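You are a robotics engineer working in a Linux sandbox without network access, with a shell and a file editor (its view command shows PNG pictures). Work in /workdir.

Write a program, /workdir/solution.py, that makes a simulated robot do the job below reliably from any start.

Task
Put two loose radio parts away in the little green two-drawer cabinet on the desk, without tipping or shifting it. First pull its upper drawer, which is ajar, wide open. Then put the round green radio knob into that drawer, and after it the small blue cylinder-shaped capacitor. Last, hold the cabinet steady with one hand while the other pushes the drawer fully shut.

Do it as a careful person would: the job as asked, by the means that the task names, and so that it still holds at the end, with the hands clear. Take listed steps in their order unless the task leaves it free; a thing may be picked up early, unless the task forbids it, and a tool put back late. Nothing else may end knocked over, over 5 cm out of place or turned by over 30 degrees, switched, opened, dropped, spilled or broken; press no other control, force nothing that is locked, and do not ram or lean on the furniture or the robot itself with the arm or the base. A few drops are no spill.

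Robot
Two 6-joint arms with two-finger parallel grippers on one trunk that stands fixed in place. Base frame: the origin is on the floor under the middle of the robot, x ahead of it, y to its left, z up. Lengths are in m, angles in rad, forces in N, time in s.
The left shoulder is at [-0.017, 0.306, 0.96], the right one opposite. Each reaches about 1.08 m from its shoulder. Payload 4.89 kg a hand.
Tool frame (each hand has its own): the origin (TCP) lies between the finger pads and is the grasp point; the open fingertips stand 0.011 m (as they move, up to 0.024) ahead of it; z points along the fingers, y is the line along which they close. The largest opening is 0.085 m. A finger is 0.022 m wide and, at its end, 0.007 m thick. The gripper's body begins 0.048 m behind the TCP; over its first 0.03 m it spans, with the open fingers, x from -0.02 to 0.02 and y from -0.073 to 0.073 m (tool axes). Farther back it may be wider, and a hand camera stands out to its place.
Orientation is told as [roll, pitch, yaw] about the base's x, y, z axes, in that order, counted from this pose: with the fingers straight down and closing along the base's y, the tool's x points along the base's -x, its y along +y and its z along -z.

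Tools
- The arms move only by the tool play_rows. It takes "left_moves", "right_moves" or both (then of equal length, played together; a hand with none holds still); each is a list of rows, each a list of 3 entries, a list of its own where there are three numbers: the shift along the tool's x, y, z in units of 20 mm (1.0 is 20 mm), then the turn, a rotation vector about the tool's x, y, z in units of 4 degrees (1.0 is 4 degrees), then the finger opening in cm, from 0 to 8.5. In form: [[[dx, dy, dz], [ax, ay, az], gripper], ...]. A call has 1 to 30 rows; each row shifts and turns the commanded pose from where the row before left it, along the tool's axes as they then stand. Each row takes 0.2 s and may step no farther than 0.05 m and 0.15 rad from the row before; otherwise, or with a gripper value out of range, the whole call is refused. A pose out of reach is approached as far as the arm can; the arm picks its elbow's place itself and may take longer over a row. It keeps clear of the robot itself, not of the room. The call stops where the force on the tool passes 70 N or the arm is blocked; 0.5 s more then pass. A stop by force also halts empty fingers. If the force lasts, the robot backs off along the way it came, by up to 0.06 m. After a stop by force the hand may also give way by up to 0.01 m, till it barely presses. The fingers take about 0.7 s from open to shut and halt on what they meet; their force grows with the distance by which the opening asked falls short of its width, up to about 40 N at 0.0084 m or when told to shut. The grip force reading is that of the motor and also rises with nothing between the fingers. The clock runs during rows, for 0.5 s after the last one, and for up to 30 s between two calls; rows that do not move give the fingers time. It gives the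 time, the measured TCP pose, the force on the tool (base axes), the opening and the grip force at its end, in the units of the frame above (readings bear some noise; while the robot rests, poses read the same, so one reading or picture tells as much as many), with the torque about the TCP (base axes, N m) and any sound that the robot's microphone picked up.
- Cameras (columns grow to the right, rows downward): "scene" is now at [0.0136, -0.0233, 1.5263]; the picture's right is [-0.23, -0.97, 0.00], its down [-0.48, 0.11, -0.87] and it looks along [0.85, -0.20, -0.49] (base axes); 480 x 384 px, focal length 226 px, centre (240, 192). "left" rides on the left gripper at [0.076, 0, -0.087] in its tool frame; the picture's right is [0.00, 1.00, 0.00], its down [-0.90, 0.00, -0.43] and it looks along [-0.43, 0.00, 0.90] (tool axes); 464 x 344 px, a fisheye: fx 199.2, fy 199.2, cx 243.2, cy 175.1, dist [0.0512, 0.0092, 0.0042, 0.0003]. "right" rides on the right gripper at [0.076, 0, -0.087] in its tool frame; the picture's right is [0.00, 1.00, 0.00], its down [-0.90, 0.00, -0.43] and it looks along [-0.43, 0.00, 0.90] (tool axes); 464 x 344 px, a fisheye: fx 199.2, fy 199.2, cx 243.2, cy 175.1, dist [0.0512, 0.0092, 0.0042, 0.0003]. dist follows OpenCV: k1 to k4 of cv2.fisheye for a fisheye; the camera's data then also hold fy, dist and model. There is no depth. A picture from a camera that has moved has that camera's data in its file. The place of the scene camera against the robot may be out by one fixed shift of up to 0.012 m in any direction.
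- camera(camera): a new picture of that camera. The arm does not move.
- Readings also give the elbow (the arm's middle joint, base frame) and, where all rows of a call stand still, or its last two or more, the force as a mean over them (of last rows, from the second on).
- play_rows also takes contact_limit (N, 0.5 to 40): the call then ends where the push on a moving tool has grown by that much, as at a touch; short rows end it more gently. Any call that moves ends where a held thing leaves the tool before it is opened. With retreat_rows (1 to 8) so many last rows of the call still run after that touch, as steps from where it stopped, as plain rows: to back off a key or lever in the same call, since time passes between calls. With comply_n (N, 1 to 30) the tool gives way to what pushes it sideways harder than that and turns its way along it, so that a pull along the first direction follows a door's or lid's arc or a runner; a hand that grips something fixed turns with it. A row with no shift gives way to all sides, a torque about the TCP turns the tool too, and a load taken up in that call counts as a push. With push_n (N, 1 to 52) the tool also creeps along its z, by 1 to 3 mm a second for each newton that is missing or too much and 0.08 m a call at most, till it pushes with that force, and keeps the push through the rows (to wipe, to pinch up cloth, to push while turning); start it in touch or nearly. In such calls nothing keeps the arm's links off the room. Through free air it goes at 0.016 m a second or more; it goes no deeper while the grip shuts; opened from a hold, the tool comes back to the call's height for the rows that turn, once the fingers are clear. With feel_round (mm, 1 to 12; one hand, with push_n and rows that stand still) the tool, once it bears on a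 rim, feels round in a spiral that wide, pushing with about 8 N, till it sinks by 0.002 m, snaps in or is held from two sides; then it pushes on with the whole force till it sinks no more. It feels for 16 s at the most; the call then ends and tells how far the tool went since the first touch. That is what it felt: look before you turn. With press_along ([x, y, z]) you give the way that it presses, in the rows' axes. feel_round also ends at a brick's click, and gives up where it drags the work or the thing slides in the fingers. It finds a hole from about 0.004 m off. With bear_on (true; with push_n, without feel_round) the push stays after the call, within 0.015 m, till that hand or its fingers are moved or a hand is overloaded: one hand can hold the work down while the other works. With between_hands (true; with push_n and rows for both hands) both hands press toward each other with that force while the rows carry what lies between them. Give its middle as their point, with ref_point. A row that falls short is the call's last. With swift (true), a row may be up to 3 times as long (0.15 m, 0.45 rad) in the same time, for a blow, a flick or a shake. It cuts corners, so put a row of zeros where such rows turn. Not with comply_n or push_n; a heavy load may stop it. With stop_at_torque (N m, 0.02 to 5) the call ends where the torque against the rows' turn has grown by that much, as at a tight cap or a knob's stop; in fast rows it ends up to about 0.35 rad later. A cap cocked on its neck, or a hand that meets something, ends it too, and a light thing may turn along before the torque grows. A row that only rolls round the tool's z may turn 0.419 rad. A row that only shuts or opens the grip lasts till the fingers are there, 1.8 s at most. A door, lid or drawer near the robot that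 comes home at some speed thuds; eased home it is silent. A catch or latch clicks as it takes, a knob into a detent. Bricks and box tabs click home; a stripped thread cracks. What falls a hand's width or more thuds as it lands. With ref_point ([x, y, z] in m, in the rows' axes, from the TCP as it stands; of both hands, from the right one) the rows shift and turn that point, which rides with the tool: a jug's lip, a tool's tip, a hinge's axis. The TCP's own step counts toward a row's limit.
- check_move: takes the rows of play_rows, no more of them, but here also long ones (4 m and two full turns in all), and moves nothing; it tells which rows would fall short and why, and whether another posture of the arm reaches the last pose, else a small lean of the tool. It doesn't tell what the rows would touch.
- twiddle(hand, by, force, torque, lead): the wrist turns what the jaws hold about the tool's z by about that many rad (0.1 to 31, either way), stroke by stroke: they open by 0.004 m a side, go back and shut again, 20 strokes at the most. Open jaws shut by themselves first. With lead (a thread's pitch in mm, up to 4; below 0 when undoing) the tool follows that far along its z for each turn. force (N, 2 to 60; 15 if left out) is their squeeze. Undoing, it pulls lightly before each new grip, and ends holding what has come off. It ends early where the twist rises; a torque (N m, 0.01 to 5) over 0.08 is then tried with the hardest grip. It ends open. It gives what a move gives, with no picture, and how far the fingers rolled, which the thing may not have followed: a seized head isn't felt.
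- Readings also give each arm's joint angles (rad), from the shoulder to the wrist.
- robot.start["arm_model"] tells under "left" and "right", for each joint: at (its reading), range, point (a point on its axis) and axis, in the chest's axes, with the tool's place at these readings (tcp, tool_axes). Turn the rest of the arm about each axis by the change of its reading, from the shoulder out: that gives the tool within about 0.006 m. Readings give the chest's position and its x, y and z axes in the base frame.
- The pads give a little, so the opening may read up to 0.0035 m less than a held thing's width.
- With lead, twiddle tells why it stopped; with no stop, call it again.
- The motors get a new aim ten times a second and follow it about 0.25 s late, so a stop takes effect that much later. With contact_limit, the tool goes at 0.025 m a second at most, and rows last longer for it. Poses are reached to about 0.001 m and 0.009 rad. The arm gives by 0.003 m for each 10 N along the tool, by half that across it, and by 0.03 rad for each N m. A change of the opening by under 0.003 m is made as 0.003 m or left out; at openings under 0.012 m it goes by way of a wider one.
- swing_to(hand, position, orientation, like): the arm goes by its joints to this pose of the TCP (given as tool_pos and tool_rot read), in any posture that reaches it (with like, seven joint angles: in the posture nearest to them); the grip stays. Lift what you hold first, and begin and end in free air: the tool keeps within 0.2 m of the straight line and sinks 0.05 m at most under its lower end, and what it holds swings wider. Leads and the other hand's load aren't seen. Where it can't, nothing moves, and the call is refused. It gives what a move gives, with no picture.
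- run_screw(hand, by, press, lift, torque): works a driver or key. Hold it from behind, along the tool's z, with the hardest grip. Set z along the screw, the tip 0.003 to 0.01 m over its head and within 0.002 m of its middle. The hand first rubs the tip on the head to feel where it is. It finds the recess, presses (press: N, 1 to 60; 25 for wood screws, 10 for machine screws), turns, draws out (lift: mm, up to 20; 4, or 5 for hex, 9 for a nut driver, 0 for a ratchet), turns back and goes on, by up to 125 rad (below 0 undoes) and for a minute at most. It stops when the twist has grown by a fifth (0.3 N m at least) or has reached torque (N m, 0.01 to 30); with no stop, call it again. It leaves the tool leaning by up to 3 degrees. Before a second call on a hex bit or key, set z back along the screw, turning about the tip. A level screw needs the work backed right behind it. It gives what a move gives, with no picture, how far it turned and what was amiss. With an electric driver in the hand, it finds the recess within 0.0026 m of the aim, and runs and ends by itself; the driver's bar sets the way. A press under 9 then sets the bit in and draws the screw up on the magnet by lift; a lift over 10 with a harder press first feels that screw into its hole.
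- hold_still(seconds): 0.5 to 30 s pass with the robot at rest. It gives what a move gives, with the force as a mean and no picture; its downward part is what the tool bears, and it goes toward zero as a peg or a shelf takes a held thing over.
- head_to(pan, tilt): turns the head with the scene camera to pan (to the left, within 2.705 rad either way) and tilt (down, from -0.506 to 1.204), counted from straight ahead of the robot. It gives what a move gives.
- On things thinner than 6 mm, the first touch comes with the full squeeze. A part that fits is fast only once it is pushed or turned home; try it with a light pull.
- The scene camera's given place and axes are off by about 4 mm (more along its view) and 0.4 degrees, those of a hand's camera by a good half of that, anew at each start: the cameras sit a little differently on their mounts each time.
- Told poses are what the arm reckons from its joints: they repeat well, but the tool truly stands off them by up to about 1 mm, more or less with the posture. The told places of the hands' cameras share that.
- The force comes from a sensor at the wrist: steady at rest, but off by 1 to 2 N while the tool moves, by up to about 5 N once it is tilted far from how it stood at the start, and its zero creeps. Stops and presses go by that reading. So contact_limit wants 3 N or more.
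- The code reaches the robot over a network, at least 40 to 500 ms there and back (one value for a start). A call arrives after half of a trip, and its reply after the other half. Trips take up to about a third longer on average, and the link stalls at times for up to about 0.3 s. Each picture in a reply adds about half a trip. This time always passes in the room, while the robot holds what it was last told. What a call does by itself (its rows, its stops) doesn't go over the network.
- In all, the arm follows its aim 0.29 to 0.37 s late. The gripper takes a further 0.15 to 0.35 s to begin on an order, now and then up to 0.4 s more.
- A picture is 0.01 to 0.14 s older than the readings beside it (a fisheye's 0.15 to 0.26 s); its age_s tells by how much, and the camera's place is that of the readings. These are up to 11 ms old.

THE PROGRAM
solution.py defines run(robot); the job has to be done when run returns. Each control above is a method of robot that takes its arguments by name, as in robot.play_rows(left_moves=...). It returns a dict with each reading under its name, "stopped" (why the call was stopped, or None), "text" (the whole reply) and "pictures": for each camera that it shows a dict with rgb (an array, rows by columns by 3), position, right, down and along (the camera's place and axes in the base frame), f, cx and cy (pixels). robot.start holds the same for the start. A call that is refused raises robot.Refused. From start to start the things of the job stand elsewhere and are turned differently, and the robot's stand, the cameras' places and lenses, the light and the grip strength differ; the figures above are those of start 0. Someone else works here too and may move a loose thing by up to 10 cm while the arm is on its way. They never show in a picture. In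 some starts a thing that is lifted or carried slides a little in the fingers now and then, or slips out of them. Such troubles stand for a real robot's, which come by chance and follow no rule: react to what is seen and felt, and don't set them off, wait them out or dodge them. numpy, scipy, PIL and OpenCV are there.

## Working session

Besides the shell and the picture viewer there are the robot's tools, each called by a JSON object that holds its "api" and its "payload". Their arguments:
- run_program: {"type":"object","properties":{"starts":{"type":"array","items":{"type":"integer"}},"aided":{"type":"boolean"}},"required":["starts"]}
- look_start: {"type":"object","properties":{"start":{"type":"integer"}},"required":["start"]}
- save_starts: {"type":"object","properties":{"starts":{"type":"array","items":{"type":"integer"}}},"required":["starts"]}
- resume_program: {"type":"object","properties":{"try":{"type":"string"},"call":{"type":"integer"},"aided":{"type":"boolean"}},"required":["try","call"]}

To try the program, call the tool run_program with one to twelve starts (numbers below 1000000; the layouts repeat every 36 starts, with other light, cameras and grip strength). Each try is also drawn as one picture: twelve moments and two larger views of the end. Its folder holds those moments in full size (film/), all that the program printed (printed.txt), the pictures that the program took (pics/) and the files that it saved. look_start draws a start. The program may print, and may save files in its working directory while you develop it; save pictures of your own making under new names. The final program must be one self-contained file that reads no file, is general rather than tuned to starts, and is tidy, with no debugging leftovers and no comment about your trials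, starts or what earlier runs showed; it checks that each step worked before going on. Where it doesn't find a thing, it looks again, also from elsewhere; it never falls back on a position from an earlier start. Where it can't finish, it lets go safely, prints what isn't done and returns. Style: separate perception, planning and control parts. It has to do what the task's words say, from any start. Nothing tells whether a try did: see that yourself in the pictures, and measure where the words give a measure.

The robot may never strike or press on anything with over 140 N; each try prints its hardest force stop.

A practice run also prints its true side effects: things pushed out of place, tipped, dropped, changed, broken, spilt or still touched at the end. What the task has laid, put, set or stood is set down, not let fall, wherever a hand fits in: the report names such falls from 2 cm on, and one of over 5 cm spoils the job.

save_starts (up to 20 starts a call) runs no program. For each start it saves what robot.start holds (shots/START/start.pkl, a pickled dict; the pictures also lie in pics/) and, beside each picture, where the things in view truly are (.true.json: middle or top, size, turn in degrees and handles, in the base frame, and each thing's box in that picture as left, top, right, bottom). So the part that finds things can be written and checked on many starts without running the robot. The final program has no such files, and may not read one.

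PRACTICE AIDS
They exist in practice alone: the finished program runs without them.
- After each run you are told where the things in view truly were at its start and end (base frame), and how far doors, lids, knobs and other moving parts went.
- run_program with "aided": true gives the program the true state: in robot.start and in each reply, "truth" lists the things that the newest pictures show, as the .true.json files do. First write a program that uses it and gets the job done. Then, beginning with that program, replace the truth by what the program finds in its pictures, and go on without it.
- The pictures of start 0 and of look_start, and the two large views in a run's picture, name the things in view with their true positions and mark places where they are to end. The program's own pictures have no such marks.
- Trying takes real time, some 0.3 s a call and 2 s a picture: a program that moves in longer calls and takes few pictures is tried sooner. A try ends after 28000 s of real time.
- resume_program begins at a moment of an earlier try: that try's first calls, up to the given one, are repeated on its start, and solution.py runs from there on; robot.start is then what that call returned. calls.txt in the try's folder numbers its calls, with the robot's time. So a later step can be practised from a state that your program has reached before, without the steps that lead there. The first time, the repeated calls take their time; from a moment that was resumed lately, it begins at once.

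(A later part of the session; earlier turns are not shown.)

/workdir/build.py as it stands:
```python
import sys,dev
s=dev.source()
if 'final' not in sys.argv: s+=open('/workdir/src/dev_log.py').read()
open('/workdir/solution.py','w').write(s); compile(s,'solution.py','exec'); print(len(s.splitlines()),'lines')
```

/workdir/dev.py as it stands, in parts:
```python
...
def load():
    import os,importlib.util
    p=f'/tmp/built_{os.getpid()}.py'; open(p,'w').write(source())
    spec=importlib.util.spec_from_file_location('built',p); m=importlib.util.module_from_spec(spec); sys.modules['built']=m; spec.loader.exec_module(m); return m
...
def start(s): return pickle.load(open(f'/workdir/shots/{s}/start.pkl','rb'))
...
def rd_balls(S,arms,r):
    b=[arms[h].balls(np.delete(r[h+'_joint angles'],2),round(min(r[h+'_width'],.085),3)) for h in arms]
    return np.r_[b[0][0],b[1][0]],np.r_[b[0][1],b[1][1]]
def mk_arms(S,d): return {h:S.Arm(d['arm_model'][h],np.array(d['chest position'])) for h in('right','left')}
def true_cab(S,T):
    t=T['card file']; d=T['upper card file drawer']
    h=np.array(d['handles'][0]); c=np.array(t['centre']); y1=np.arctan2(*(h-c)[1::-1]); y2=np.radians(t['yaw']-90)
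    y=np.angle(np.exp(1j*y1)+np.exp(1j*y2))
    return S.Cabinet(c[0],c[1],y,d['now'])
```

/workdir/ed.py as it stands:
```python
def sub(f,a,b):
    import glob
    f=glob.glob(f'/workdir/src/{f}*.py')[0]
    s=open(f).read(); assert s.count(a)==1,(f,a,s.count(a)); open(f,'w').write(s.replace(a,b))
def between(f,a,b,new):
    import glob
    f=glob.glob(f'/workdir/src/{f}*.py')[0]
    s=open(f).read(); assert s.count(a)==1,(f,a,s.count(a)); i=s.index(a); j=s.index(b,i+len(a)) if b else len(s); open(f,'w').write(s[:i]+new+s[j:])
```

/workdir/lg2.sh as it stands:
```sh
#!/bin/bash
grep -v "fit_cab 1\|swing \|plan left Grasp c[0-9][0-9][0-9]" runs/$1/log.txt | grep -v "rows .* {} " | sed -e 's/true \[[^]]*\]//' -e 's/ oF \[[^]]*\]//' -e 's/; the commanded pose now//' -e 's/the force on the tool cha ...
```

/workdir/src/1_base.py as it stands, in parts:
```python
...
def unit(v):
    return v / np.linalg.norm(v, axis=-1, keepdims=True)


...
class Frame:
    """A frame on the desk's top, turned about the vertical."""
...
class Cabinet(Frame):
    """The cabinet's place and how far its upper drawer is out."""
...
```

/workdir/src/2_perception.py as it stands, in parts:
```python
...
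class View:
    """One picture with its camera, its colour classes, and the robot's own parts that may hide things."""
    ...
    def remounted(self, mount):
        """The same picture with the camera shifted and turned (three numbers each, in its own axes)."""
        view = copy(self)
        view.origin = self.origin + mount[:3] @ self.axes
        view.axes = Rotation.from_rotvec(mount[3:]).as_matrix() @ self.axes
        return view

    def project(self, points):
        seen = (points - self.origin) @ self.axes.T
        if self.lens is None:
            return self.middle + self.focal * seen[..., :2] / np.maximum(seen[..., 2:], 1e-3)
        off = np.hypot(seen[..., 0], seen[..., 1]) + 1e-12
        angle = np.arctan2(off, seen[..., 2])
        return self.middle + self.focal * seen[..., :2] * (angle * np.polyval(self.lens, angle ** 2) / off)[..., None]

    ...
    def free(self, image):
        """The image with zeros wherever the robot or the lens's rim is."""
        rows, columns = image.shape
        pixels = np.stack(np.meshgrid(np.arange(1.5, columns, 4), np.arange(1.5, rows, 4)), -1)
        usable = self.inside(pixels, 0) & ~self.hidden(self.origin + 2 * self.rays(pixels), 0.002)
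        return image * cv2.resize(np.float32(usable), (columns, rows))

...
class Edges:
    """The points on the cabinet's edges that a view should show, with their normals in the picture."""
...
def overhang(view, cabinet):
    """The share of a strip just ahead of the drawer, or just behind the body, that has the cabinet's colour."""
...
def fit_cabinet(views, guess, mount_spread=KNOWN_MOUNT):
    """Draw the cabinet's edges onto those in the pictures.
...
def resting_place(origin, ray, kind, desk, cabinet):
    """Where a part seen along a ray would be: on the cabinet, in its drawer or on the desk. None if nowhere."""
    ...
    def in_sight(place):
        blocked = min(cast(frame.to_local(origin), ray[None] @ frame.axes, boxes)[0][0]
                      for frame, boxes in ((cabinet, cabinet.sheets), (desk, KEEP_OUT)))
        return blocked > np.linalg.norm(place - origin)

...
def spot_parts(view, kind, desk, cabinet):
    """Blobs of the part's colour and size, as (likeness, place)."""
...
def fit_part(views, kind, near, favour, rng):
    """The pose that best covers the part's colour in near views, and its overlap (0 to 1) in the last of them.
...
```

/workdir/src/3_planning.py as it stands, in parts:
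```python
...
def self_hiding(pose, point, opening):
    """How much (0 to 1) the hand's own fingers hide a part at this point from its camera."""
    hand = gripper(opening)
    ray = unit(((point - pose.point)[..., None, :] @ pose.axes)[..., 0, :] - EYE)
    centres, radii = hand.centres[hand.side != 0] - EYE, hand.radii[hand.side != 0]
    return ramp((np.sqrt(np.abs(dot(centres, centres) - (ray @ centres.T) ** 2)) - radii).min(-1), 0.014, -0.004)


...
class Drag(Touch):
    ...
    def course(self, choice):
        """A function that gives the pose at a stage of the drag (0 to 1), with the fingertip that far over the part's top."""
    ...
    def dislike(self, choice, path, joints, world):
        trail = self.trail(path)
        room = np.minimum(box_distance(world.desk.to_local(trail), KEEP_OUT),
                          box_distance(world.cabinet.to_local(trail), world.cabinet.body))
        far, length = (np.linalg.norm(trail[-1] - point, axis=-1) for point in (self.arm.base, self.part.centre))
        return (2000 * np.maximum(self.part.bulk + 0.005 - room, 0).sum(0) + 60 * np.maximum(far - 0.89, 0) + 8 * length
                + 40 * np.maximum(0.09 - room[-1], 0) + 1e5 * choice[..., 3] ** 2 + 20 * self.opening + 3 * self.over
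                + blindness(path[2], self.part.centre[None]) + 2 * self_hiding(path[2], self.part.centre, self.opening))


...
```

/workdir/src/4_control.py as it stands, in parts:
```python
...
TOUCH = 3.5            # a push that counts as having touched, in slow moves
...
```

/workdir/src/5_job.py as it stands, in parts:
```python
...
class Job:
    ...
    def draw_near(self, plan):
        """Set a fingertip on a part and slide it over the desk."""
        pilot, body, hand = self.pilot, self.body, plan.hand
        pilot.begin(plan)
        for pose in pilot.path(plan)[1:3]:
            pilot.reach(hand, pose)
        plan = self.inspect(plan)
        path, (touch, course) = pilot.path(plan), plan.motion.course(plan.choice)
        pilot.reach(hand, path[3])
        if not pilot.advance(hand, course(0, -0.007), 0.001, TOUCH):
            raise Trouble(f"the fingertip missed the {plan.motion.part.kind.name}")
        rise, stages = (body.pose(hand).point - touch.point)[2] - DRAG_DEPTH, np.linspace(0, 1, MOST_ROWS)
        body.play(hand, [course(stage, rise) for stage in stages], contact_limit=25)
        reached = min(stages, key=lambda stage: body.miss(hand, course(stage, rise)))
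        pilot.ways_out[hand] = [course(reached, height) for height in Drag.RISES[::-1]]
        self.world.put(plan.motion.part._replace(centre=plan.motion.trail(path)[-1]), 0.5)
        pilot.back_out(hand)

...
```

View /workdir/v/a.png

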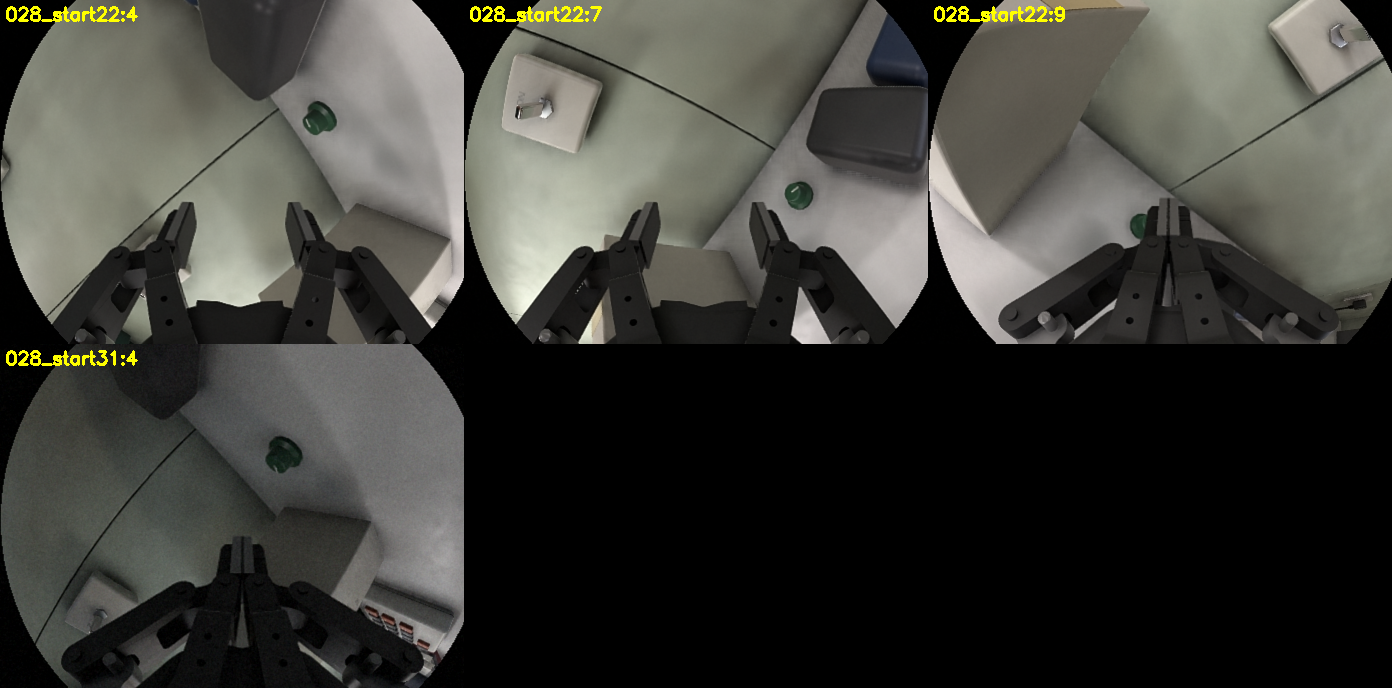

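```bash
cd /workdir; export OMP_NUM_THREADS=1; cat > t_dbg.py <<'EOF'
from dev import *
import cv2
S=load(); rng=np.random.default_rng(0); ims=[]
for a in sys.argv[1:]:
    r,i=a.split(':'); x=pickle.load(open(f'runs/{r}/shots.pkl','rb'))[int(i)]
    arms=mk_arms(S,start(int(r.split('start')[1])%36))
    v=S.View(x['pic'],rd_balls(S,arms,x['reading'])).remounted(x['mount'])
    t=v.free(v.tints[S.KNOB]); ims.append(np.hstack([np.uint8(v.rgb),np.uint8(np.dstack([t]*3)*255)]))
    print(a,S.spot_parts(v,S.KNOB,S.Frame(*x['desk']),S.Cabinet(*x['cab'])))
    if 'radio knob' in x['truth']:
        c=np.array(x['truth']['radio knob']['centre']); print(c,S.fit_part([v],S.KNOB,c+0.003,0.15,rng)[::-1],v.project(c))
        print(S.resting_place(v.origin,S.unit(c-v.origin),S.KNOB,S.Frame(*x['desk']),S.Cabinet(*x['cab'])),S.unit(c-v.origin))
cv2.imwrite('v/a.png',np.vstack(ims)[...,::-1])
EOF
python t_dbg.py 028_start22:4 028_start31:4
```

```text
028_start22:4 [(np.float64(1.0), array([ 0.7613, -0.3455,  0.9435]))]
[ 1.08  -0.251  0.743] (np.float64(0.8019256532194138), Part(kind=Kind(name='knob', cylinders=((0.014, 0.0, 0.005), (0.0095, 0.005, 0.017)), grip_width=0.019, tip_height=0.0065, shown_area=0.00045, rests=(1.0, -0.3, -0.92), height_cost=8.0), centre=array([ 1.0756, -0.2502,  0.746 ]), axis=array([0., 0., 1.]))) [314.9196 119.2907]
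[ 0.7533 -0.3454  0.9435] [ 0.8275  0.2392 -0.5079]
028_start31:4 [(np.float64(1.0), array([ 0.755 , -0.3507,  0.9435]))]
[ 1.04  -0.214  0.743] (np.float64(0.7950407031808286), Part(kind=Kind(name='knob', cylinders=((0.014, 0.0, 0.005), (0.0095, 0.005, 0.017)), grip_width=0.019, tip_height=0.0065, shown_area=0.00045, rests=(1.0, -0.3, -0.92), height_cost=8.0), centre=array([ 1.0365, -0.2181,  0.746 ]), axis=array([0., 0., 1.]))) [281.6482 114.9481]
[ 0.7481 -0.3561  0.9435] [ 0.765   0.3725 -0.5254]
```

View /workdir/v/a.png

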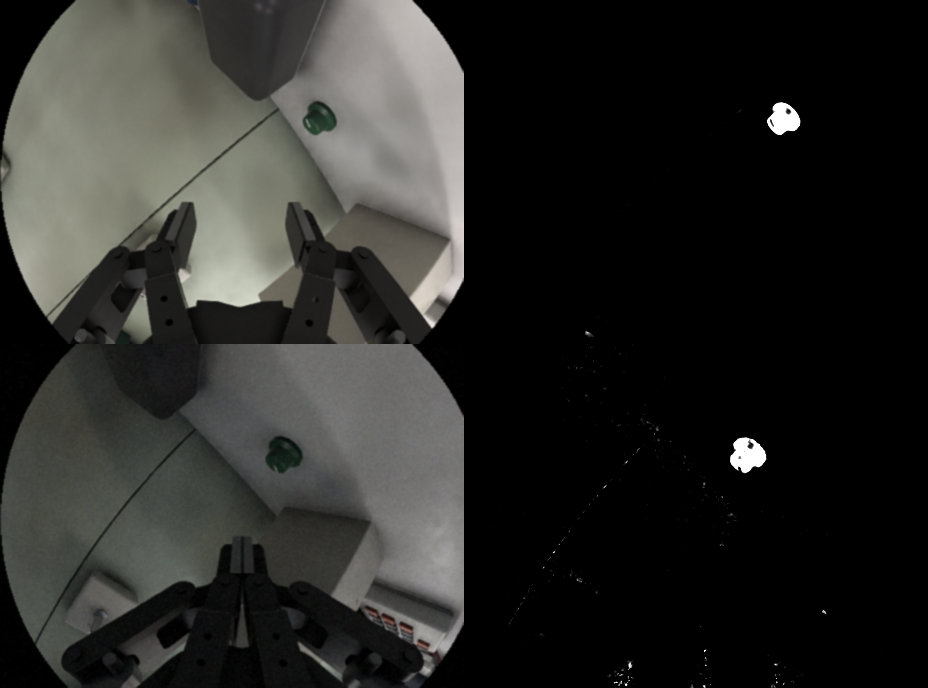

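```bash
cd /workdir; cat > e5.py <<'EOF'
from ed import *
sub(2,'return blocked > np.linalg.norm(place - origin)','return 0 < (place - origin) @ ray < blocked')
sub(5,'course(0, -0.007), 0.001, TOUCH)','course(0, -0.011), 0.001, TOUCH)')
sub(3,'1e5 * choice[..., 3] ** 2 + 20 * self.opening + 3 * self.over','1e5 * choice[..., 3] ** 2 + 40 * self.opening + 3 * self.over')
sub(3,' + 2 * self_hiding(',' + self_hiding(')
EOF
python e5.py; python build.py; for r in 11 26 31; do echo == $r; ./lg2.sh 028_start$r | grep "!!\|put 1.00\|>> pick\|>> set\|heard\|thud" | cut -c1-150; done
```

```text
2101 lines
== 11
 33.5 put 1.00 knob [ 1.1028 -0.2342 0.7435] up err [-1.2 -1.2 0.5] tilt 0
 126.4 put 1.00 knob [ 1.1019 -0.2339 0.7435] up err [-2.1 -0.9 0.5] tilt 0
 208.5 put 1.00 knob [ 1.0955 -0.2304 0.7435] up err [-1.5 -0.4 0.5] tilt 0
 305.2 put 1.00 knob [ 1.095 -0.2303 0.7435] up err [-2. -0.3 0.5] tilt 0
 380.7 put 1.00 knob [ 0.9124 -0.2804 0.7473] [ 0.4779 -0.8256 -0.3 ] err [-4.6 -3.4 4.3] tilt 0
 465.3 put 1.00 knob [ 0.9163 -0.2782 0.7435] up err [-0.7 -1.2 0.5] tilt 0
 465.3 >> pick_up (real 816)
 485.2 put 1.00 knob [ 0.9162 -0.2779 0.7435] up err [-0.8 -0.9 0.5] tilt 0
 518.1 >> set_down (real 912)
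 544.5 put 1.00 knob [ 0.5614 -0.4396 0.8545] up err [ 0.4 2.4 -0.5] tilt 0
 544.5 put 1.00 knob [ 0.5601 -0.4424 0.8545] up err [-0.9 -0.4 -0.5] tilt 0
 550.4 put 1.00 capacitor [ 0.7323 -0.1506 0.75 ] up err [ 2.3 -0.6 -5. ] tilt 0
 550.4 >> pick_up (real 968)
 566.6 put 1.00 capacitor [ 0.7325 -0.1488 0.7514] up err [ 2.5 1.2 -3.6] tilt 0
 587.8 !! pick_up the capacitor is not in the fingers
 596.5 put 1.00 capacitor [ 0.7363 -0.1478 0.749 ] up err [ 3.3 0.2 -6. ] tilt 0
 596.5 >> pick_up (real 1041)
 613.0 put 1.00 capacitor [ 0.7368 -0.149 0.7498] up err [ 3.8 -1. -5.2] tilt 0
 635.9 >> set_down (real 1106)
 661.2 put 1.00 capacitor [ 0.6025 -0.4231 0.86 ] up err [-3.5 -1.1 -1. ] tilt 0
 661.2 put 1.00 capacitor [ 0.605 -0.4222 0.8626] up err [-1. -0.2 1.6] tilt 0
== 26
 113.5 put 1.00 knob [ 1.0473 -0.1936 0.7435] up err [-1.7 -2.6 0.5] tilt 0
 113.5 >> pick_up (real 201)
 137.2 put 1.00 knob [ 1.0488 -0.1934 0.7435] up err [-0.2 -2.4 0.5] tilt 0
 162.7 >> set_down (real 274)
 183.5 put 1.00 knob [ 0.7277 -0.2269 0.8588] [-0.4842 0.8219 -0.3 ] err [-1.3 -0.9 1.8] tilt 105
 187.4 put 1.00 capacitor [ 0.7812 -0.1524 0.749 ] up err [ 1.2 -2.4 -6. ] tilt 0
 187.4 >> pick_up (real 315)
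 205.9 put 1.00 capacitor [ 0.7803 -0.1514 0.7545] up err [ 0.3 -1.4 -0.5] tilt 0
 230.6 >> set_down (real 381)
 257.0 put 1.00 capacitor [ 0.7204 -0.192 0.86 ] up err [-0.6 1. -1. ] tilt 0
== 31
 45.8 put 1.00 knob [ 1.042 -0.2145 0.7435] up err [ 2. -0.5 0.5] tilt 0
 137.4 !! inspect the knob is no longer where it was
 137.4 !! draw_near the knob is no longer where it was
 199.1 put 1.00 knob [ 1.0406 -0.2154 0.7435] up err [ 0.6 -1.4 0.5] tilt 0
 292.3 put 1.00 knob [ 1.0403 -0.2165 0.7435] up err [ 0.3 -2.5 0.5] tilt 0
 368.4 put 1.00 knob [ 0.8846 -0.2154 0.7473] [ 0.2485 -0.921 -0.3 ] err [-3.4 -2.4 4.3] tilt 0
 457.7 put 1.00 knob [ 0.8882 -0.2138 0.7435] up err [ 0.2 -0.8 0.5] tilt 0
 457.7 >> pick_up (real 870)
 480.9 put 1.00 knob [ 0.8879 -0.2131 0.7435] up err [-0.1 -0.1 0.5] tilt 0
 518.2 put 1.00 knob [ 0.9399 -0.3744 0.8584] [-0.9478 -0.1077 -0.3 ] err [-0.1 -0.4 1.4] tilt 105
 522.8 put 1.00 capacitor [ 0.7312 -0.1506 0.753 ] up err [ 1.2 -0.6 -2. ] tilt 0
 522.8 >> pick_up (real 981)
 540.3 put 1.00 capacitor [ 0.7303 -0.151 0.7564] up err [ 0.3 -1. 1.4] tilt 0
 572.5 >> set_down (real 1066)
 604.5 put 1.00 capacitor [ 0.9659 -0.3387 0.86 ] up err [ 1.9 -0.7 -1. ] tilt 0
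```

{"api": "run_program", "payload": {"starts": [0,2,4,10,13,16,19,20], "aided": true}}

```text
start 0: the program ran to its end; ended at 383 s after 112 calls; force stops 0; side effects: none; picture: runs/029_start0/film.png
truly, at the start (base frame, m): upper card file drawer middle [0.821, -0.374, 0.869], slid to 0.025 (shut 0.0, open 0.116); radio knob middle [0.948, -0.19, 0.743], turned 55.0 degrees; card file middle [0.864, -0.354, 0.835], turned -65.0 degrees
truly, at the end (base frame, m): upper card file drawer middle [0.844, -0.364, 0.869], slid to 0.0 (shut 0.0, open 0.116); card file middle [0.864, -0.354, 0.835], turned -65.0 degrees
truly, parts that move: upper card file drawer slides from 0 (shut) to 116 (open) mm: 25 at the start, -0 to 110.5 on the way, 0 at the end; lower card file drawer slides from 0 (shut) to 116 (open) mm: 0 at the start, 0 to 0 on the way, 0 at the end; desk light switch turns from 0 (shut) to 44 (open) degrees: 44 at the start, 44 to 44 on the way, 44 at the end; weather board reset key slides from 0 (shut) to 3 (open) mm: -0 at the start, -0 to -0 on the way, -0 at the end; adding machine total key slides from 0 (shut) to 3 (open) mm: -0 at the start, -0 to -0 on the way, -0 at the end; adding machine minus key slides from 0 (shut) to 3 (open) mm: -0 at the start, -0 to -0 on the way, -0 at the end; adding machine three key slides from 0 (shut) to 3 (open) mm: -0 at the start, -0 to -0 on the way, -0 at the end; adding machine clear key slides from 0 (shut) to 3 (open) mm: -0 at the start, -0 to -0 on the way, -0 at the end
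Trying again: the capacitor is not in the fingers.
Done: both parts are in the drawer, and it is shut.
pictures 22 real 704 s

start 2: the program ran to its end; ended at 325 s after 98 calls; force stops 0; side effects: none; picture: runs/029_start2/film.png
truly, at the start (base frame, m): upper card file drawer middle [0.814, -0.359, 0.869], slid to 0.025 (shut 0.0, open 0.116); radio knob middle [0.949, -0.108, 0.743], turned 91.0 degrees; inside of the upper card file drawer top [0.826, -0.354, 0.846], turned -68.0 degrees; capacitor middle [0.73, -0.15, 0.755], turned -90.0 degrees; card file middle [0.858, -0.341, 0.835], turned -68.0 degrees
truly, at the end (base frame, m): upper card file drawer middle [0.837, -0.35, 0.869], slid to 0.0 (shut 0.0, open 0.116); card file middle [0.858, -0.341, 0.835], turned -68.0 degrees
truly, parts that move: upper card file drawer slides from 0 (shut) to 116 (open) mm: 25 at the start, -0 to 110.3 on the way, 0 at the end; lower card file drawer slides from 0 (shut) to 116 (open) mm: 0 at the start, 0 to 0 on the way, 0 at the end; desk light switch turns from 0 (shut) to 44 (open) degrees: 44 at the start, 44 to 44 on the way, 44 at the end; weather board reset key slides from 0 (shut) to 3 (open) mm: -0 at the start, -0 to -0 on the way, -0 at the end; adding machine total key slides from 0 (shut) to 3 (open) mm: -0 at the start, -0 to -0 on the way, -0 at the end; adding machine minus key slides from 0 (shut) to 3 (open) mm: -0 at the start, -0 to -0 on the way, -0 at the end; adding machine three key slides from 0 (shut) to 3 (open) mm: -0 at the start, -0 to -0 on the way, -0 at the end; adding machine clear key slides from 0 (shut) to 3 (open) mm: -0 at the start, -0 to -0 on the way, -0 at the end
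Done: both parts are in the drawer, and it is shut.
pictures 19 real 618 s

start 4: the program ran to its end; ended at 390 s after 116 calls; force stops 0; side effects: none; picture: runs/029_start4/film.png
truly, at the start (base frame, m): upper card file drawer middle [0.671, -0.392, 0.869], slid to 0.025 (shut 0.0, open 0.116); radio knob middle [0.752, -0.242, 0.743], turned 82.0 degrees; inside of the upper card file drawer top [0.683, -0.396, 0.846], turned -112.0 degrees; capacitor middle [0.73, -0.15, 0.755], turned -90.0 degrees; card file middle [0.715, -0.409, 0.835], turned -112.0 degrees
truly, at the end (base frame, m): upper card file drawer middle [0.694, -0.401, 0.869], slid to 0.0 (shut 0.0, open 0.116); inside of the upper card file drawer top [0.706, -0.406, 0.846], turned -112.0 degrees; card file middle [0.715, -0.409, 0.835], turned -112.0 degrees
truly, parts that move: upper card file drawer slides from 0 (shut) to 116 (open) mm: 25 at the start, -0 to 111.9 on the way, 0 at the end; lower card file drawer slides from 0 (shut) to 116 (open) mm: 0 at the start, 0 to 0 on the way, 0 at the end; weather board reset key slides from 0 (shut) to 3 (open) mm: -0 at the start, -0 to -0 on the way, -0 at the end; desk light switch turns from 0 (shut) to 44 (open) degrees: 44 at the start, 44 to 44 on the way, 44 at the end; adding machine three key slides from 0 (shut) to 3 (open) mm: -0 at the start, -0 to -0 on the way, -0 at the end; adding machine total key slides from 0 (shut) to 3 (open) mm: -0 at the start, -0 to -0 on the way, -0 at the end; adding machine minus key slides from 0 (shut) to 3 (open) mm: -0 at the start, -0 to -0 on the way, -0 at the end; swivel chair seat turns from 0 (shut) to 360 (open) degrees: 0 at the start, 0 to 0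 on the way, 0 at the end
Trying again: the capacitor is not in the fingers.
Done: both parts are in the drawer, and it is shut.
pictures 23 real 707 s

start 10: the program ran to its end; ended at 424 s after 117 calls; force stops 0; side effects: none; picture: runs/029_start10/film.png
truly, at the start (base frame, m): upper card file drawer middle [0.785, -0.335, 0.869], slid to 0.025 (shut 0.0, open 0.116); radio knob middle [0.906, -0.103, 0.743], turned -70.0 degrees; capacitor middle [0.73, -0.15, 0.755], turned -90.0 degrees; card file middle [0.753, -0.37, 0.835], turned 137.0 degrees
truly, at the end (base frame, m): upper card file drawer middle [0.768, -0.354, 0.869], slid to 0.0 (shut 0.0, open 0.116); radio knob middle [0.782, -0.391, 0.855], turned 139.0 degrees; inside of the upper card file drawer top [0.759, -0.363, 0.846], turned 137.0 degrees; capacitor middle [0.772, -0.332, 0.861], turned -74.0 degrees; card file middle [0.753, -0.37, 0.835], turned 137.0 degrees
truly, parts that move: upper card file drawer slides from 0 (shut) to 116 (open) mm: 25 at the start, -0 to 113.1 on the way, 0 at the end; desk light switch turns from 0 (shut) to 44 (open) degrees: 44 at the start, 44 to 44 on the way, 44 at the end; lower card file drawer slides from 0 (shut) to 116 (open) mm: 0 at the start, 0 to 0 on the way, 0 at the end; adding machine minus key slides from 0 (shut) to 3 (open) mm: -0 at the start, -0 to -0 on the way, -0 at the end; adding machine plus key slides from 0 (shut) to 3 (open) mm: -0 at the start, -0 to -0 on the way, -0 at the end; weather board reset key slides from 0 (shut) to 3 (open) mm: -0 at the start, -0 to -0 on the way, -0 at the end; adding machine total key slides from 0 (shut) to 3 (open) mm: -0 at the start, -0 to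 -0 on the way, -0 at the end; adding machine three key slides from 0 (shut) to 3 (open) mm: -0 at the start, -0 to -0 on the way, -0 at the end
Trying again: the cabinet cannot be made out.
Done: both parts are in the drawer, and it is shut.
pictures 29 real 847 s

start 13: the program ran to its end; ended at 397 s after 101 calls; force stops 0; side effects: none; picture: runs/029_start13/film.png
truly, at the start (base frame, m): upper card file drawer middle [0.767, -0.308, 0.869], slid to 0.025 (shut 0.0, open 0.116); inside of the upper card file drawer top [0.777, -0.315, 0.846], turned -124.0 degrees; capacitor middle [0.73, -0.15, 0.755], turned -90.0 degrees; card file middle [0.806, -0.334, 0.835], turned -124.0 degrees
truly, at the end (base frame, m): upper card file drawer middle [0.788, -0.322, 0.869], slid to 0.0 (shut 0.0, open 0.116); inside of the upper card file drawer top [0.798, -0.329, 0.846], turned -124.0 degrees; card file middle [0.806, -0.334, 0.835], turned -124.0 degrees
truly, parts that move: upper card file drawer slides from 0 (shut) to 116 (open) mm: 25 at the start, -0 to 110.9 on the way, 0 at the end; lower card file drawer slides from 0 (shut) to 116 (open) mm: 0 at the start, 0 to 0 on the way, 0 at the end; desk light switch turns from 0 (shut) to 44 (open) degrees: 44 at the start, 44 to 44 on the way, 44 at the end; adding machine total key slides from 0 (shut) to 3 (open) mm: -0 at the start, -0 to -0 on the way, -0 at the end; adding machine minus key slides from 0 (shut) to 3 (open) mm: -0 at the start, -0 to -0 on the way, -0 at the end; adding machine plus key slides from 0 (shut) to 3 (open) mm: -0 at the start, -0 to -0 on the way, -0 at the end; adding machine three key slides from 0 (shut) to 3 (open) mm: -0 at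 the start, -0 to -0 on the way, -0 at the end; adding machine clear key slides from 0 (shut) to 3 (open) mm: -0 at the start, -0 to -0 on the way, -0 at the end
Done: both parts are in the drawer, and it is shut.
pictures 20 real 809 s

start 16: the program ran to its end; ended at 317 s after 97 calls; force stops 0; side effects: none; picture: runs/029_start16/film.png
truly, at the start (base frame, m): upper card file drawer middle [0.687, -0.419, 0.869], slid to 0.025 (shut 0.0, open 0.116); radio knob middle [0.867, -0.245, 0.743], turned 179.0 degrees; capacitor middle [0.73, -0.15, 0.755], turned -90.0 degrees; card file middle [0.659, -0.381, 0.835], turned 36.0 degrees
truly, at the end (base frame, m): upper card file drawer middle [0.672, -0.399, 0.869], slid to 0.0 (shut 0.0, open 0.116); radio knob middle [0.699, -0.403, 0.855], turned -39.0 degrees; capacitor middle [0.649, -0.395, 0.861], turned -130.0 degrees; card file middle [0.659, -0.381, 0.835], turned 36.0 degrees
truly, parts that move: upper card file drawer slides from 0 (shut) to 116 (open) mm: 25 at the start, -0 to 110.6 on the way, 0 at the end; weather board reset key slides from 0 (shut) to 3 (open) mm: -0 at the start, -0 to -0 on the way, -0 at the end; lower card file drawer slides from 0 (shut) to 116 (open) mm: 0 at the start, 0 to 0 on the way, 0 at the end; desk light switch turns from 0 (shut) to 44 (open) degrees: 44 at the start, 44 to 44 on the way, 44 at the end; adding machine total key slides from 0 (shut) to 3 (open) mm: -0 at the start, -0 to -0 on the way, -0 at the end; adding machine minus key slides from 0 (shut) to 3 (open) mm: -0 at the start, -0 to -0 on the way, -0 at the end; adding machine three key slides from 0 (shut) to 3 (open) mm: -0 at the start, -0 to -0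 on the way, -0 at the end; adding machine plus key slides from 0 (shut) to 3 (open) mm: -0 at the start, -0 to -0 on the way, -0 at the end
Done: both parts are in the drawer, and it is shut.
pictures 19 real 569 s

start 19: the program ran to its end; ended at 396 s after 121 calls; force stops 0; side effects: none; picture: runs/029_start19/film.png
truly, at the start (base frame, m): upper card file drawer middle [0.718, -0.49, 0.869], slid to 0.025 (shut 0.0, open 0.116); radio knob middle [0.704, -0.305, 0.743], turned -27.0 degrees; capacitor middle [0.73, -0.2, 0.755], turned -90.0 degrees; card file middle [0.72, -0.443, 0.835], turned -3.0 degrees
truly, at the end (base frame, m): upper card file drawer middle [0.719, -0.466, 0.869], slid to 0.0 (shut 0.0, open 0.116); card file middle [0.72, -0.443, 0.835], turned -3.0 degrees
truly, parts that move: upper card file drawer slides from 0 (shut) to 116 (open) mm: 25 at the start, -0 to 110.8 on the way, 0 at the end; desk light switch turns from 0 (shut) to 44 (open) degrees: 44 at the start, 44 to 44 on the way, 44 at the end; lower card file drawer slides from 0 (shut) to 116 (open) mm: 0 at the start, 0 to 0 on the way, 0 at the end; keyboard one key slides from 0 (shut) to 3 (open) mm: -0 at the start, -0 to -0 on the way, -0 at the end; keyboard q key slides from 0 (shut) to 3 (open) mm: -0 at the start, -0 to -0 on the way, -0 at the end; keyboard a key slides from 0 (shut) to 3 (open) mm: -0 at the start, -0 to -0 on the way, -0 at the end; weather board reset key slides from 0 (shut) to 3 (open) mm: -0 at the start, -0 to -0 on the way, -0 at the end; adding machine total key slides from 0 (shut) to 3 (open) mm: -0 at the start, -0 to -0 on the way, -0 at the end
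Done: both parts are in the drawer, and it is shut.
pictures 23 real 709 s

start 20: the program ran to its end; ended at 327 s after 102 calls; force stops 0; side effects: none; picture: runs/029_start20/film.png
truly, at the start (base frame, m): upper card file drawer middle [0.67, -0.312, 0.869], slid to 0.025 (shut 0.0, open 0.116); radio knob middle [0.846, -0.2, 0.743], turned -140.0 degrees; inside of the upper card file drawer top [0.675, -0.323, 0.846], turned -157.0 degrees; capacitor middle [0.73, -0.15, 0.755], turned -90.0 degrees; card file middle [0.689, -0.355, 0.835], turned -157.0 degrees
truly, at the end (base frame, m): upper card file drawer middle [0.68, -0.334, 0.869], slid to 0.0 (shut 0.0, open 0.116); inside of the upper card file drawer top [0.685, -0.346, 0.846], turned -157.0 degrees; card file middle [0.689, -0.355, 0.835], turned -157.0 degrees
truly, parts that move: upper card file drawer slides from 0 (shut) to 116 (open) mm: 25 at the start, -0 to 110.6 on the way, 0 at the end; lower card file drawer slides from 0 (shut) to 116 (open) mm: 0 at the start, 0 to 0 on the way, 0 at the end; desk light switch turns from 0 (shut) to 44 (open) degrees: 44 at the start, 44 to 44 on the way, 44 at the end; adding machine total key slides from 0 (shut) to 3 (open) mm: -0 at the start, -0 to -0 on the way, -0 at the end; adding machine minus key slides from 0 (shut) to 3 (open) mm: -0 at the start, -0 to -0 on the way, -0 at the end; adding machine three key slides from 0 (shut) to 3 (open) mm: -0 at the start, -0 to -0 on the way, -0 at the end; adding machine six key slides from 0 (shut) to 3 (open) mm: -0 at the start, -0 to -0 on the way, -0 at the end; adding machine nine key slides from 0 (shut) to 3 (open) mm: -0 at the start, -0 to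 -0 on the way, -0 at the end
Done: both parts are in the drawer, and it is shut.
pictures 21 real 604 s
```

```bash
cd /workdir; for r in 0 4; do echo == $r; ./lg2.sh 029_start$r | grep -A22 -m1 ">> find capac" | cut -c1-170;  ./lg2.sh 029_start$r | grep -A14 -m1 "!! pick_up" | cut -c1-170; done; echo == 10; grep -n "fit_cab\|!!\|>> \|picture" runs/029_start10/log.txt | sed -e 's/true \[[^]]*\]//' | grep -B40 -A12 "cannot be made out" | cut -c1-150
```

```text
== 0
 188.5 >> find capacitor (real 358)
 188.5 >> sight capacitor (real 358)
 188.5 plan right Look c0.2 m6.46 [ 0.301 0. -0.173 0.336]
 192.8 picture 11 right
 192.8 put 0.91 capacitor [ 0.7762 -0.1508 0.749 ] up err [-3.8 -0.8 -6. ] tilt 0
 192.8 fit_part 1 0.68 capacitor [ 0.7803 -0.1502 0.7516] up err [ 0.3 -0.2 -3.4] tilt 0
 192.8 put 1.00 capacitor [ 0.7803 -0.1502 0.7516] up err [ 0.3 -0.2 -3.4] tilt 0
 192.8 plan right Grasp c0.0 m3.13 [-0.049 0. 0.003 -0. 0. 0.999 0.05 ]
 192.8 plan left Grasp c0.1 m2.41 [-3.124 0. 0.182 0. -0. 1. 0.132]
 192.8 plan right SetDown c0.2 m1.66 [ 0.784 0.048 0.141 0.126 -0.003 0.713]
 192.8 >> pick_up (real 370)
 200.7 rows right 11 cl6.0} [0.7808, -0.1499, 0.8229] F [-0.73, -0.04, 0.63] w 0.0544 
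 208.7 rows right 3 cl6.0} [0.7807, -0.1505, 0.8219] F [-1.01, -0.07, 0.23] w 0.0544 
 210.4 >> inspect (real 393)
 210.4 picture 12 right
 210.4 fit_part 2 0.78 capacitor [ 0.7816 -0.1492 0.7523] up err [ 1.6 0.8 -2.7] tilt 0
 210.4 put 1.00 capacitor [ 0.7816 -0.1492 0.7523] up err [ 1.6 0.8 -2.7] tilt 0
 210.4 adapt right Grasp c0.0 m3.08 [-0.006 -0. 0.016 -0. 0. 0.996 0.051]
 210.4 rows right 3 cl6.0} [0.7818, -0.1494, 0.8078] F [-0.65, 0.26, 0.57] w 0.0544 
 213.4 rows right 14 cl6.0} [0.7819, -0.1493, 0.773] F [-0.22, 0.27, 1.09] w 0.0544 
 225.0 rows right 1 cl12.0} [0.7804, -0.1502, 0.8218] F [-0.6, 0.6, -0.3] w 0.0 
 230.9 !! pick_up the capacitor is not in the fingers
 230.9 >> find capacitor (real 426)
 230.9 !! pick_up the capacitor is not in the fingers
 230.9 >> find capacitor (real 426)
 230.9 plan right Look c0.0 m7.42 [-0.214 0.001 -0.192 0.28 ]
 234.7 picture 13 right
 234.7 put 0.79 capacitor [ 0.7763 -0.149 0.749 ] up err [-2.7 1. -6. ] tilt 0
 234.7 >> sight capacitor (real 433)
 234.7 plan right Look c0.2 m6.25 [ 0.178 0. -0.176 0.336]
 238.9 picture 14 right
 238.9 put 0.91 capacitor [ 0.7756 -0.1509 0.749 ] up err [-3.4 -0.9 -6. ] tilt 0
 238.9 fit_part 1 0.66 capacitor [ 0.7813 -0.1495 0.749 ] up err [ 2.3 0.5 -6. ] tilt 0
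 238.9 put 1.00 capacitor [ 0.7813 -0.1495 0.749 ] up err [ 2.3 0.5 -6. ] tilt 0
 238.9 plan right Grasp c0.0 m3.22 [ 0.037 0. -0.042 -0. -0. 0.932 0.052]
 238.9 plan left Grasp c0.1 m2.67 [-0.946 0. -0.156 -0. -0. 0.999 0.135]
 238.9 plan right SetDown c0.4 m1.32 [ 2.444 0.105 -0.251 0.113 0.004 0.322]
 238.9 >> pick_up (real 445)
== 4
 174.8 >> find capacitor (real 326)
 174.8 >> sight capacitor (real 326)
 174.8 plan right Look c0.2 m3.10 [ 0.227 0.001 -0.176 0.336]
 179.2 picture 11 right
 179.2 put 0.73 capacitor [ 0.7263 -0.1522 0.749 ] up err [-3.7 -2.2 -6. ] tilt 0
 179.2 fit_part 1 0.67 capacitor [ 0.7326 -0.151 0.7495] up err [ 2.6 -1. -5.5] tilt 0
 179.2 put 1.00 capacitor [ 0.7326 -0.151 0.7495] up err [ 2.6 -1. -5.5] tilt 0
 179.2 plan right Grasp c0.3 m1.54 [-0.877 0. 0.248 0. 0. 0.855 0.117]
 179.2 plan left Grasp c0.0 m2.93 [2.003 0. 0.098 0. 0. 0.984 0.062]
 179.2 plan right SetDown c0.5 m1.59 [-2.42 -0.124 -0.121 0.118 0.001 0.206]
 179.2 >> pick_up (real 338)
 188.4 rows right 8 cl6.0} [0.7503, -0.1723, 0.8862] F [-0.1, 0.04, 0.77] w 0.0541 
 194.0 rows right 6 cl6.0} [0.7417, -0.1618, 0.821] F [0.3, 0.46, 0.82] w 0.0541 
 198.0 >> inspect (real 363)
 198.0 picture 12 right
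 198.0 fit_part 2 0.56 capacitor [ 0.7327 -0.1523 0.75 ] up err [ 2.7 -2.3 -5. ] tilt 0
 198.0 fit_part 1 0.62 capacitor [ 0.7324 -0.1527 0.75 ] up err [ 2.4 -2.7 -5. ] tilt 0
 198.0 put 1.00 capacitor [ 0.7324 -0.1527 0.75 ] up err [ 2.4 -2.7 -5. ] tilt 0
 198.0 adapt right Grasp c0.3 m1.53 [-0.853 -0. 0.238 0. 0. 0.873 0.117]
 198.0 rows right 3 cl6.0} [0.7403, -0.1606, 0.8066] F [0.08, 0.35, 1.32] w 0.0541 
 201.3 rows right 3 cl6.0} [0.7387, -0.1606, 0.8065] F [0.69, 0.46, 1.11] w 0.0544 
 202.9 rows right 14 cl6.0} [0.7338, -0.1553, 0.7719] F [0.11, 0.27, 0.92] w 0.0541 
 219.7 rows right 1 cl12.0} [0.7506, -0.1724, 0.9927] F [0.2, -0.2, 0.5] w 0.0 
 220.9 !! pick_up the capacitor is not in the fingers
 220.9 >> find capacitor (real 398)
 220.9 plan right Look c0.0 m5.22 [ 0.021 0.027 -0.185 0.28 ]
 225.1 picture 13 right
 225.1 put 0.47 capacitor [ 0.7445 -0.1643 0.749 ] up err [ 0.5 0.7 -6. ] tilt 0
 225.1 >> sight capacitor (real 405)
 225.1 plan right Look c0.2 m3.79 [ 0.249 -0. -0.175 0.336]
 229.2 picture 14 right
 229.2 put 0.60 capacitor [ 0.7409 -0.167 0.749 ] up err [-3.1 -2. -6. ] tilt 0
 229.2 fit_part 1 0.63 capacitor [ 0.746 -0.1654 0.7498] up err [ 2. -0.4 -5.2] tilt 0
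 229.2 put 1.00 capacitor [ 0.746 -0.1654 0.7498] up err [ 2. -0.4 -5.2] tilt 0
 229.2 plan right Grasp c0.2 m1.60 [ 2.313 -0. -0.227 -0. -0. 0.996 0.067]
 229.2 plan left Grasp c0.1 m2.68 [ 3.142 -0. 0.179 -0. -0. 0.978 0.052]
 229.2 plan right SetDown c0.2 m1.51 [-2.413 -0.173 -0.219 0.114 0.003 0.629]
 229.2 >> pick_up (real 417)
== 10
147: 193.0   picture 14 right
148: 193.0    fit_cab 1 0.65 err [-0.7 -0.1  0.2  4.9] 
149: 193.0    fit_cab 1 0.65 err [-0.7 -0.1  0.2  4.9] 
150: 193.0    fit_cab 1 -0.08 err [ 129.5   12.4 -180.     4.9] 
151: 193.0    fit_cab 1 0.65 err [-0.7 -0.1  0.2  4.9] 
152: 193.0    fit_cab 1 0.50 err [  -0.6   -0.1 -179.8 -115.1] 
153: 193.0    fit_cab 1 0.50 err [  -0.6   -0.1    0.2 -115.1] 
154: 193.0    fit_cab 1 0.24 err [ -0.7  -0.1   0.2 -81.2] 
155: 193.0    fit_cab 1 0.11 err [  18.7    0.  -179.8  -95.8] 
156: 193.0    fit_cab 1 0.34 err [ -0.7  -0.1   0.1 -47.9] 
157: 193.0    fit_cab 1 -0.00 err [  46.2    0.1 -179.8  -68.1] 
158: 193.0    fit_cab 1 0.40 err [ -0.7  -0.1   0.1 -20.9] 
159: 193.0    fit_cab 1 -0.12 err [  88.8  -11.6 -178.9  -25.9] 
160: 193.0    fit_cab 1 0.37 err [119.5  12.1 179.9   4.9] 
161: 193.0    fit_cab 1 0.65 err [-0.7 -0.1  0.2  4.9] 
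162: 193.0    fit_cab 2 0.48 err [-0.6 -0.   0.2  2. ] 
165: 204.9   picture 15 right
166: 204.9    fit_cab 1 0.91 err [-0.6  0.1  0.3  1.4] 
167: 204.9    fit_cab 1 0.92 err [-0.6  0.1  0.3  1.4] 
168: 204.9    fit_cab 2 0.48 err [-0.7 -0.   0.3  2. ] 
171: 211.1   picture 16 right
172: 211.1    fit_cab 1 0.55 err [-0.7  0.2  0.2  4.9] 
173: 211.1    fit_cab 1 0.55 err [-0.7  0.2  0.2  4.9] 
174: 211.1    fit_cab 1 0.43 err [125.1  12.2 179.8   4.9] 
175: 211.1    fit_cab 1 0.55 err [-0.7  0.2  0.2  4.9] 
176: 211.1    fit_cab 1 0.49 err [  -0.7    0.2 -179.7 -115.1] 
177: 211.1    fit_cab 1 0.50 err [  -0.7    0.2    0.3 -115.1] 
178: 211.1    fit_cab 1 0.36 err [ -0.7   0.2   0.1 -60.7] 
179: 211.1    fit_cab 1 0.13 err [  16.3    0.3 -179.7  -98.5] 
180: 211.1    fit_cab 1 0.01 err [  46.8    0.5 -179.6  -67.8] 
181: 211.1    fit_cab 1 0.34 err [ -0.7   0.2   0.1 -47.9] 
182: 211.1    fit_cab 1 -0.08 err [ 80.4  12.2 179.8 -33.8] 
183: 211.1    fit_cab 1 0.38 err [ -0.7   0.2   0.1 -20.8] 
184: 211.1    fit_cab 1 0.56 err [-0.7  0.2  0.2  4.9] 
185: 211.1    fit_cab 1 -0.10 err [130.7  12.4 179.9   4.9] 
186: 211.1    fit_cab 2 0.39 err [-0.7  0.1  0.3  2.1] 
189: 222.8   picture 17 right
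190: 222.8    fit_cab 1 0.92 err [-0.5  0.1  0.2  1.2] 
191: 222.8    fit_cab 1 0.92 err [-0.5  0.1  0.2  1.1] 
192: 222.8    fit_cab 2 0.39 err [-0.7  0.1  0.2  2. ] 
193: 222.8 !! measure_cabinet the cabinet cannot be made out
194: 222.8 !! confirm_cabinet the cabinet cannot be made out
199: 239.3 >> confirm_cabinet (real 494)
200: 239.3   picture 18 right
201: 239.3    fit_cab 1 0.66 err [0.3 0.4 0.4 1.1] 
202: 239.3 >> set_down (real 495)
209: 258.0 >> sight knob (real 526)
212: 261.3   picture 19 right
217: 261.3 >> find capacitor (real 531)
218: 261.3 >> sight capacitor (real 531)
221: 265.1   picture 20 right
228: 265.1 >> pick_up (real 542)
232: 282.1 >> inspect (real 564)
233: 282.1   picture 21 right
```

```bash
cd /workdir; export OMP_NUM_THREADS=1; for r in 0 4; do grep -B7 -m1 "!! pick_up" runs/029_start$r/log.txt | cut -c1-260; done; grep -n "fit_cab\|!!\|>> \|picture" runs/029_start10/log.txt | sed -e 's/true \[[^]]*\]//' | sed -n '28,62p' | cut -c1-150; cat > t_cabv.py <<'EOF'
from dev import *
import cv2
S=load(); ims=[]
for a in sys.argv[1:]:
    r,i=a.split(':'); x=pickle.load(open(f'runs/{r}/shots.pkl','rb'))[int(i)]
    arms=mk_arms(S,start(int(r.split('start')[1])%36))
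    v=S.View(x['pic'],rd_balls(S,arms,x['reading'])).remounted(x['mount'])
    c=true_cab(S,x['truth']) if 'card file' in x['truth'] and 'upper card file drawer' in x['truth'] else S.Cabinet(*x['cab'])
    k=2; im=cv2.resize(np.uint8(np.clip(np.array(x['pic']['rgb'])*1.5,0,255)),None,fx=k,fy=k,interpolation=cv2.INTER_CUBIC)
    for p in S.Edges(v,c).pixels: cv2.circle(im,np.int32(p*k+k/2-.5+.5),1,(255,0,0),-1)
    print(a,c.state,S.overhang(v,c),S.fit_cabinet([v],c)[2])
    ims.append(cv2.putText(im[:600,150:800].copy(),a,(5,20),0,0.6,(255,255,0),2))
while len(ims)%2: ims.append(ims[0]*0)
cv2.imwrite('v/a.png',np.vstack([np.hstack(ims[i:i+2]) for i in range(0,len(ims),2)])[...,::-1])
EOF
python t_cabv.py 029_start10:9 029_start10:14 029_start10:15 029_start10:16
```

```text
 217.1      rows right 8 {} [0.7819, -0.1493, 0.7731] F [-0.35, 0.32, 1.26] oF [0.3, 0.7, -0.1] w 0.018  
 220.4      rows right 3 {} [0.7814, -0.149, 0.8076] F [-0.4, -0.2, 0.5] oF [0.3, 0.6, -0.1] w 0.018  
 221.8      rows right 2 {} [0.7814, -0.1507, 0.822] F [-0.7, 0.1, -0.2] oF [0.3, 0.6, -0.3] w 0.0 stopped in row 2 (right hand): the held thing left the tool; the commanded pose is now the measured one 
 223.1      rows right 5 {} [0.7814, -0.1507, 0.8221] F [-0.69, 0.13, -0.22] oF [0.4, 0.8, 0.1] w 0.0  
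 225.0      rows right 1 {'contact_limit': 12.0} [0.7804, -0.1502, 0.8218] F [-0.6, 0.6, -0.3] oF [0.5, 0.4, -0.2] w 0.0  
 226.1      rows right 1 {} [0.7814, -0.1506, 0.8231] F [-0.3, 0.3, -0.4] oF [0.3, 0.7, -0.1] w 0.0  
 227.2      rows right 14 {} [0.7808, -0.1498, 0.9903] F [-0.2, 0.2, 0.3] oF [0.4, 0.6, 0.1] w 0.0  
 230.9 !! pick_up the capacitor is not in the fingers
 206.6      rows right 8 {} [0.7338, -0.1553, 0.772] F [0.06, 0.21, 1.03] oF [-0.6, 0.0, 0.2] w 0.0179  
 209.9      rows right 3 {} [0.7389, -0.161, 0.8067] F [-0.1, 0.0, -0.5] oF [-0.5, -0.1, 0.3] w 0.0179  
 211.5      rows right 2 {} [0.7418, -0.1616, 0.8205] F [-0.3, -0.3, 0.8] oF [-0.4, 0.1, 0.1] w 0.0179  
 212.8      rows right 6 {} [0.75, -0.1724, 0.8868] F [0.1, 0.3, 0.1] oF [-0.6, 0.0, 0.2] w 0.0179  
 214.9      rows right 9 {} [0.7505, -0.1724, 0.9928] F [-0.1, -0.4, 0.3] oF [-0.4, -0.2, 0.3] w 0.0 stopped in row 9 (right hand): the held thing left the tool; the commanded pose is now the measured one thud
 217.8      rows right 5 {} [0.7506, -0.1724, 0.9927] F [-0.03, -0.19, 0.22] oF [-0.7, -0.1, 0.3] w 0.0  
 219.7      rows right 1 {'contact_limit': 12.0} [0.7506, -0.1724, 0.9927] F [0.2, -0.2, 0.5] oF [-0.4, -0.1, 0.2] w 0.0  
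 220.9 !! pick_up the capacitor is not in the fingers
68:  94.2    fit_cab 1 0.90 err [-0.6  0.   0.3  1.2] 
69:  94.2    fit_cab 1 0.90 err [-0.6  0.   0.3  1.2] 
70:  94.2    fit_cab 2 0.88 err [-0.7  0.   0.2  1. ] 
72:  94.2 >> find knob (real 192)
73:  94.2 >> sight knob (real 192)
76:  99.4   picture 7 right
84:  99.4 >> pick_up (real 206)
88: 121.7 >> inspect (real 234)
89: 121.7   picture 8 right
104: 158.5 >> confirm_cabinet (real 309)
105: 158.5   picture 9 right
106: 158.5    fit_cab 1 0.41 err [-1.3 -1.1  0.3  0.7] 
107: 158.5 >> measure_cabinet (real 310)
110: 162.5   picture 10 right
111: 162.5    fit_cab 1 0.66 err [-0.7  0.2  0.3  4.9] 
112: 162.5    fit_cab 1 0.66 err [-0.7  0.2  0.3  4.9] 
113: 162.5    fit_cab 1 0.66 err [-0.7  0.2  0.3  4.9] 
114: 162.5    fit_cab 1 -0.12 err [ 130.8   12.8 -180.     4.9] 
115: 162.5    fit_cab 1 0.50 err [  -0.7    0.3    0.3 -115.1] 
116: 162.5    fit_cab 1 0.50 err [  -0.7    0.3 -179.7 -115.1] 
117: 162.5    fit_cab 1 0.23 err [ -0.7   0.2   0.2 -67.1] 
118: 162.5    fit_cab 1 0.14 err [  15.2    0.4 -179.6  -99.6] 
119: 162.5    fit_cab 1 0.34 err [ -0.7   0.2   0.2 -47.9] 
120: 162.5    fit_cab 1 -0.02 err [  46.4    0.5 -179.7  -68.3] 
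121: 162.5    fit_cab 1 0.39 err [ -0.7   0.2   0.2 -20.8] 
122: 162.5    fit_cab 1 -0.13 err [ 79.1  -2.7 173.9 -33.9] 
123: 162.5    fit_cab 1 0.66 err [-0.7  0.2  0.3  4.9] 
124: 162.5    fit_cab 1 -0.18 err [131.3  12.5 179.8   4.9] 
127: 173.2   picture 11 right
128: 173.2    fit_cab 1 0.92 err [-0.5  0.1  0.3  1.2] 
129: 173.2    fit_cab 1 0.92 err [-0.5  0.1  0.2  1.2] 
130: 173.2    fit_cab 2 0.47 err [-0.6  0.2  0.3  2.1] 
133: 179.5   picture 12 right
134: 179.5    fit_cab 1 0.75 err [-0.5  0.3  0.2  4.9] 
135: 179.5    fit_cab 1 0.75 err [-0.5  0.3  0.2  4.9] 
029_start10:9 [ 0.753  -0.37    0.823   0.1131] 0.3727132797241211 0.4303509226224197
029_start10:14 [ 0.753  -0.37    0.823   0.1131] 0.6337775124443902 0.6453496883286085
029_start10:15 [ 0.753  -0.37    0.823   0.1131] 2.962334547191858e-06 0.9166666666666667
029_start10:16 [ 0.753  -0.37    0.823   0.1131] 0.6436539226108127 0.5553630619431286
```

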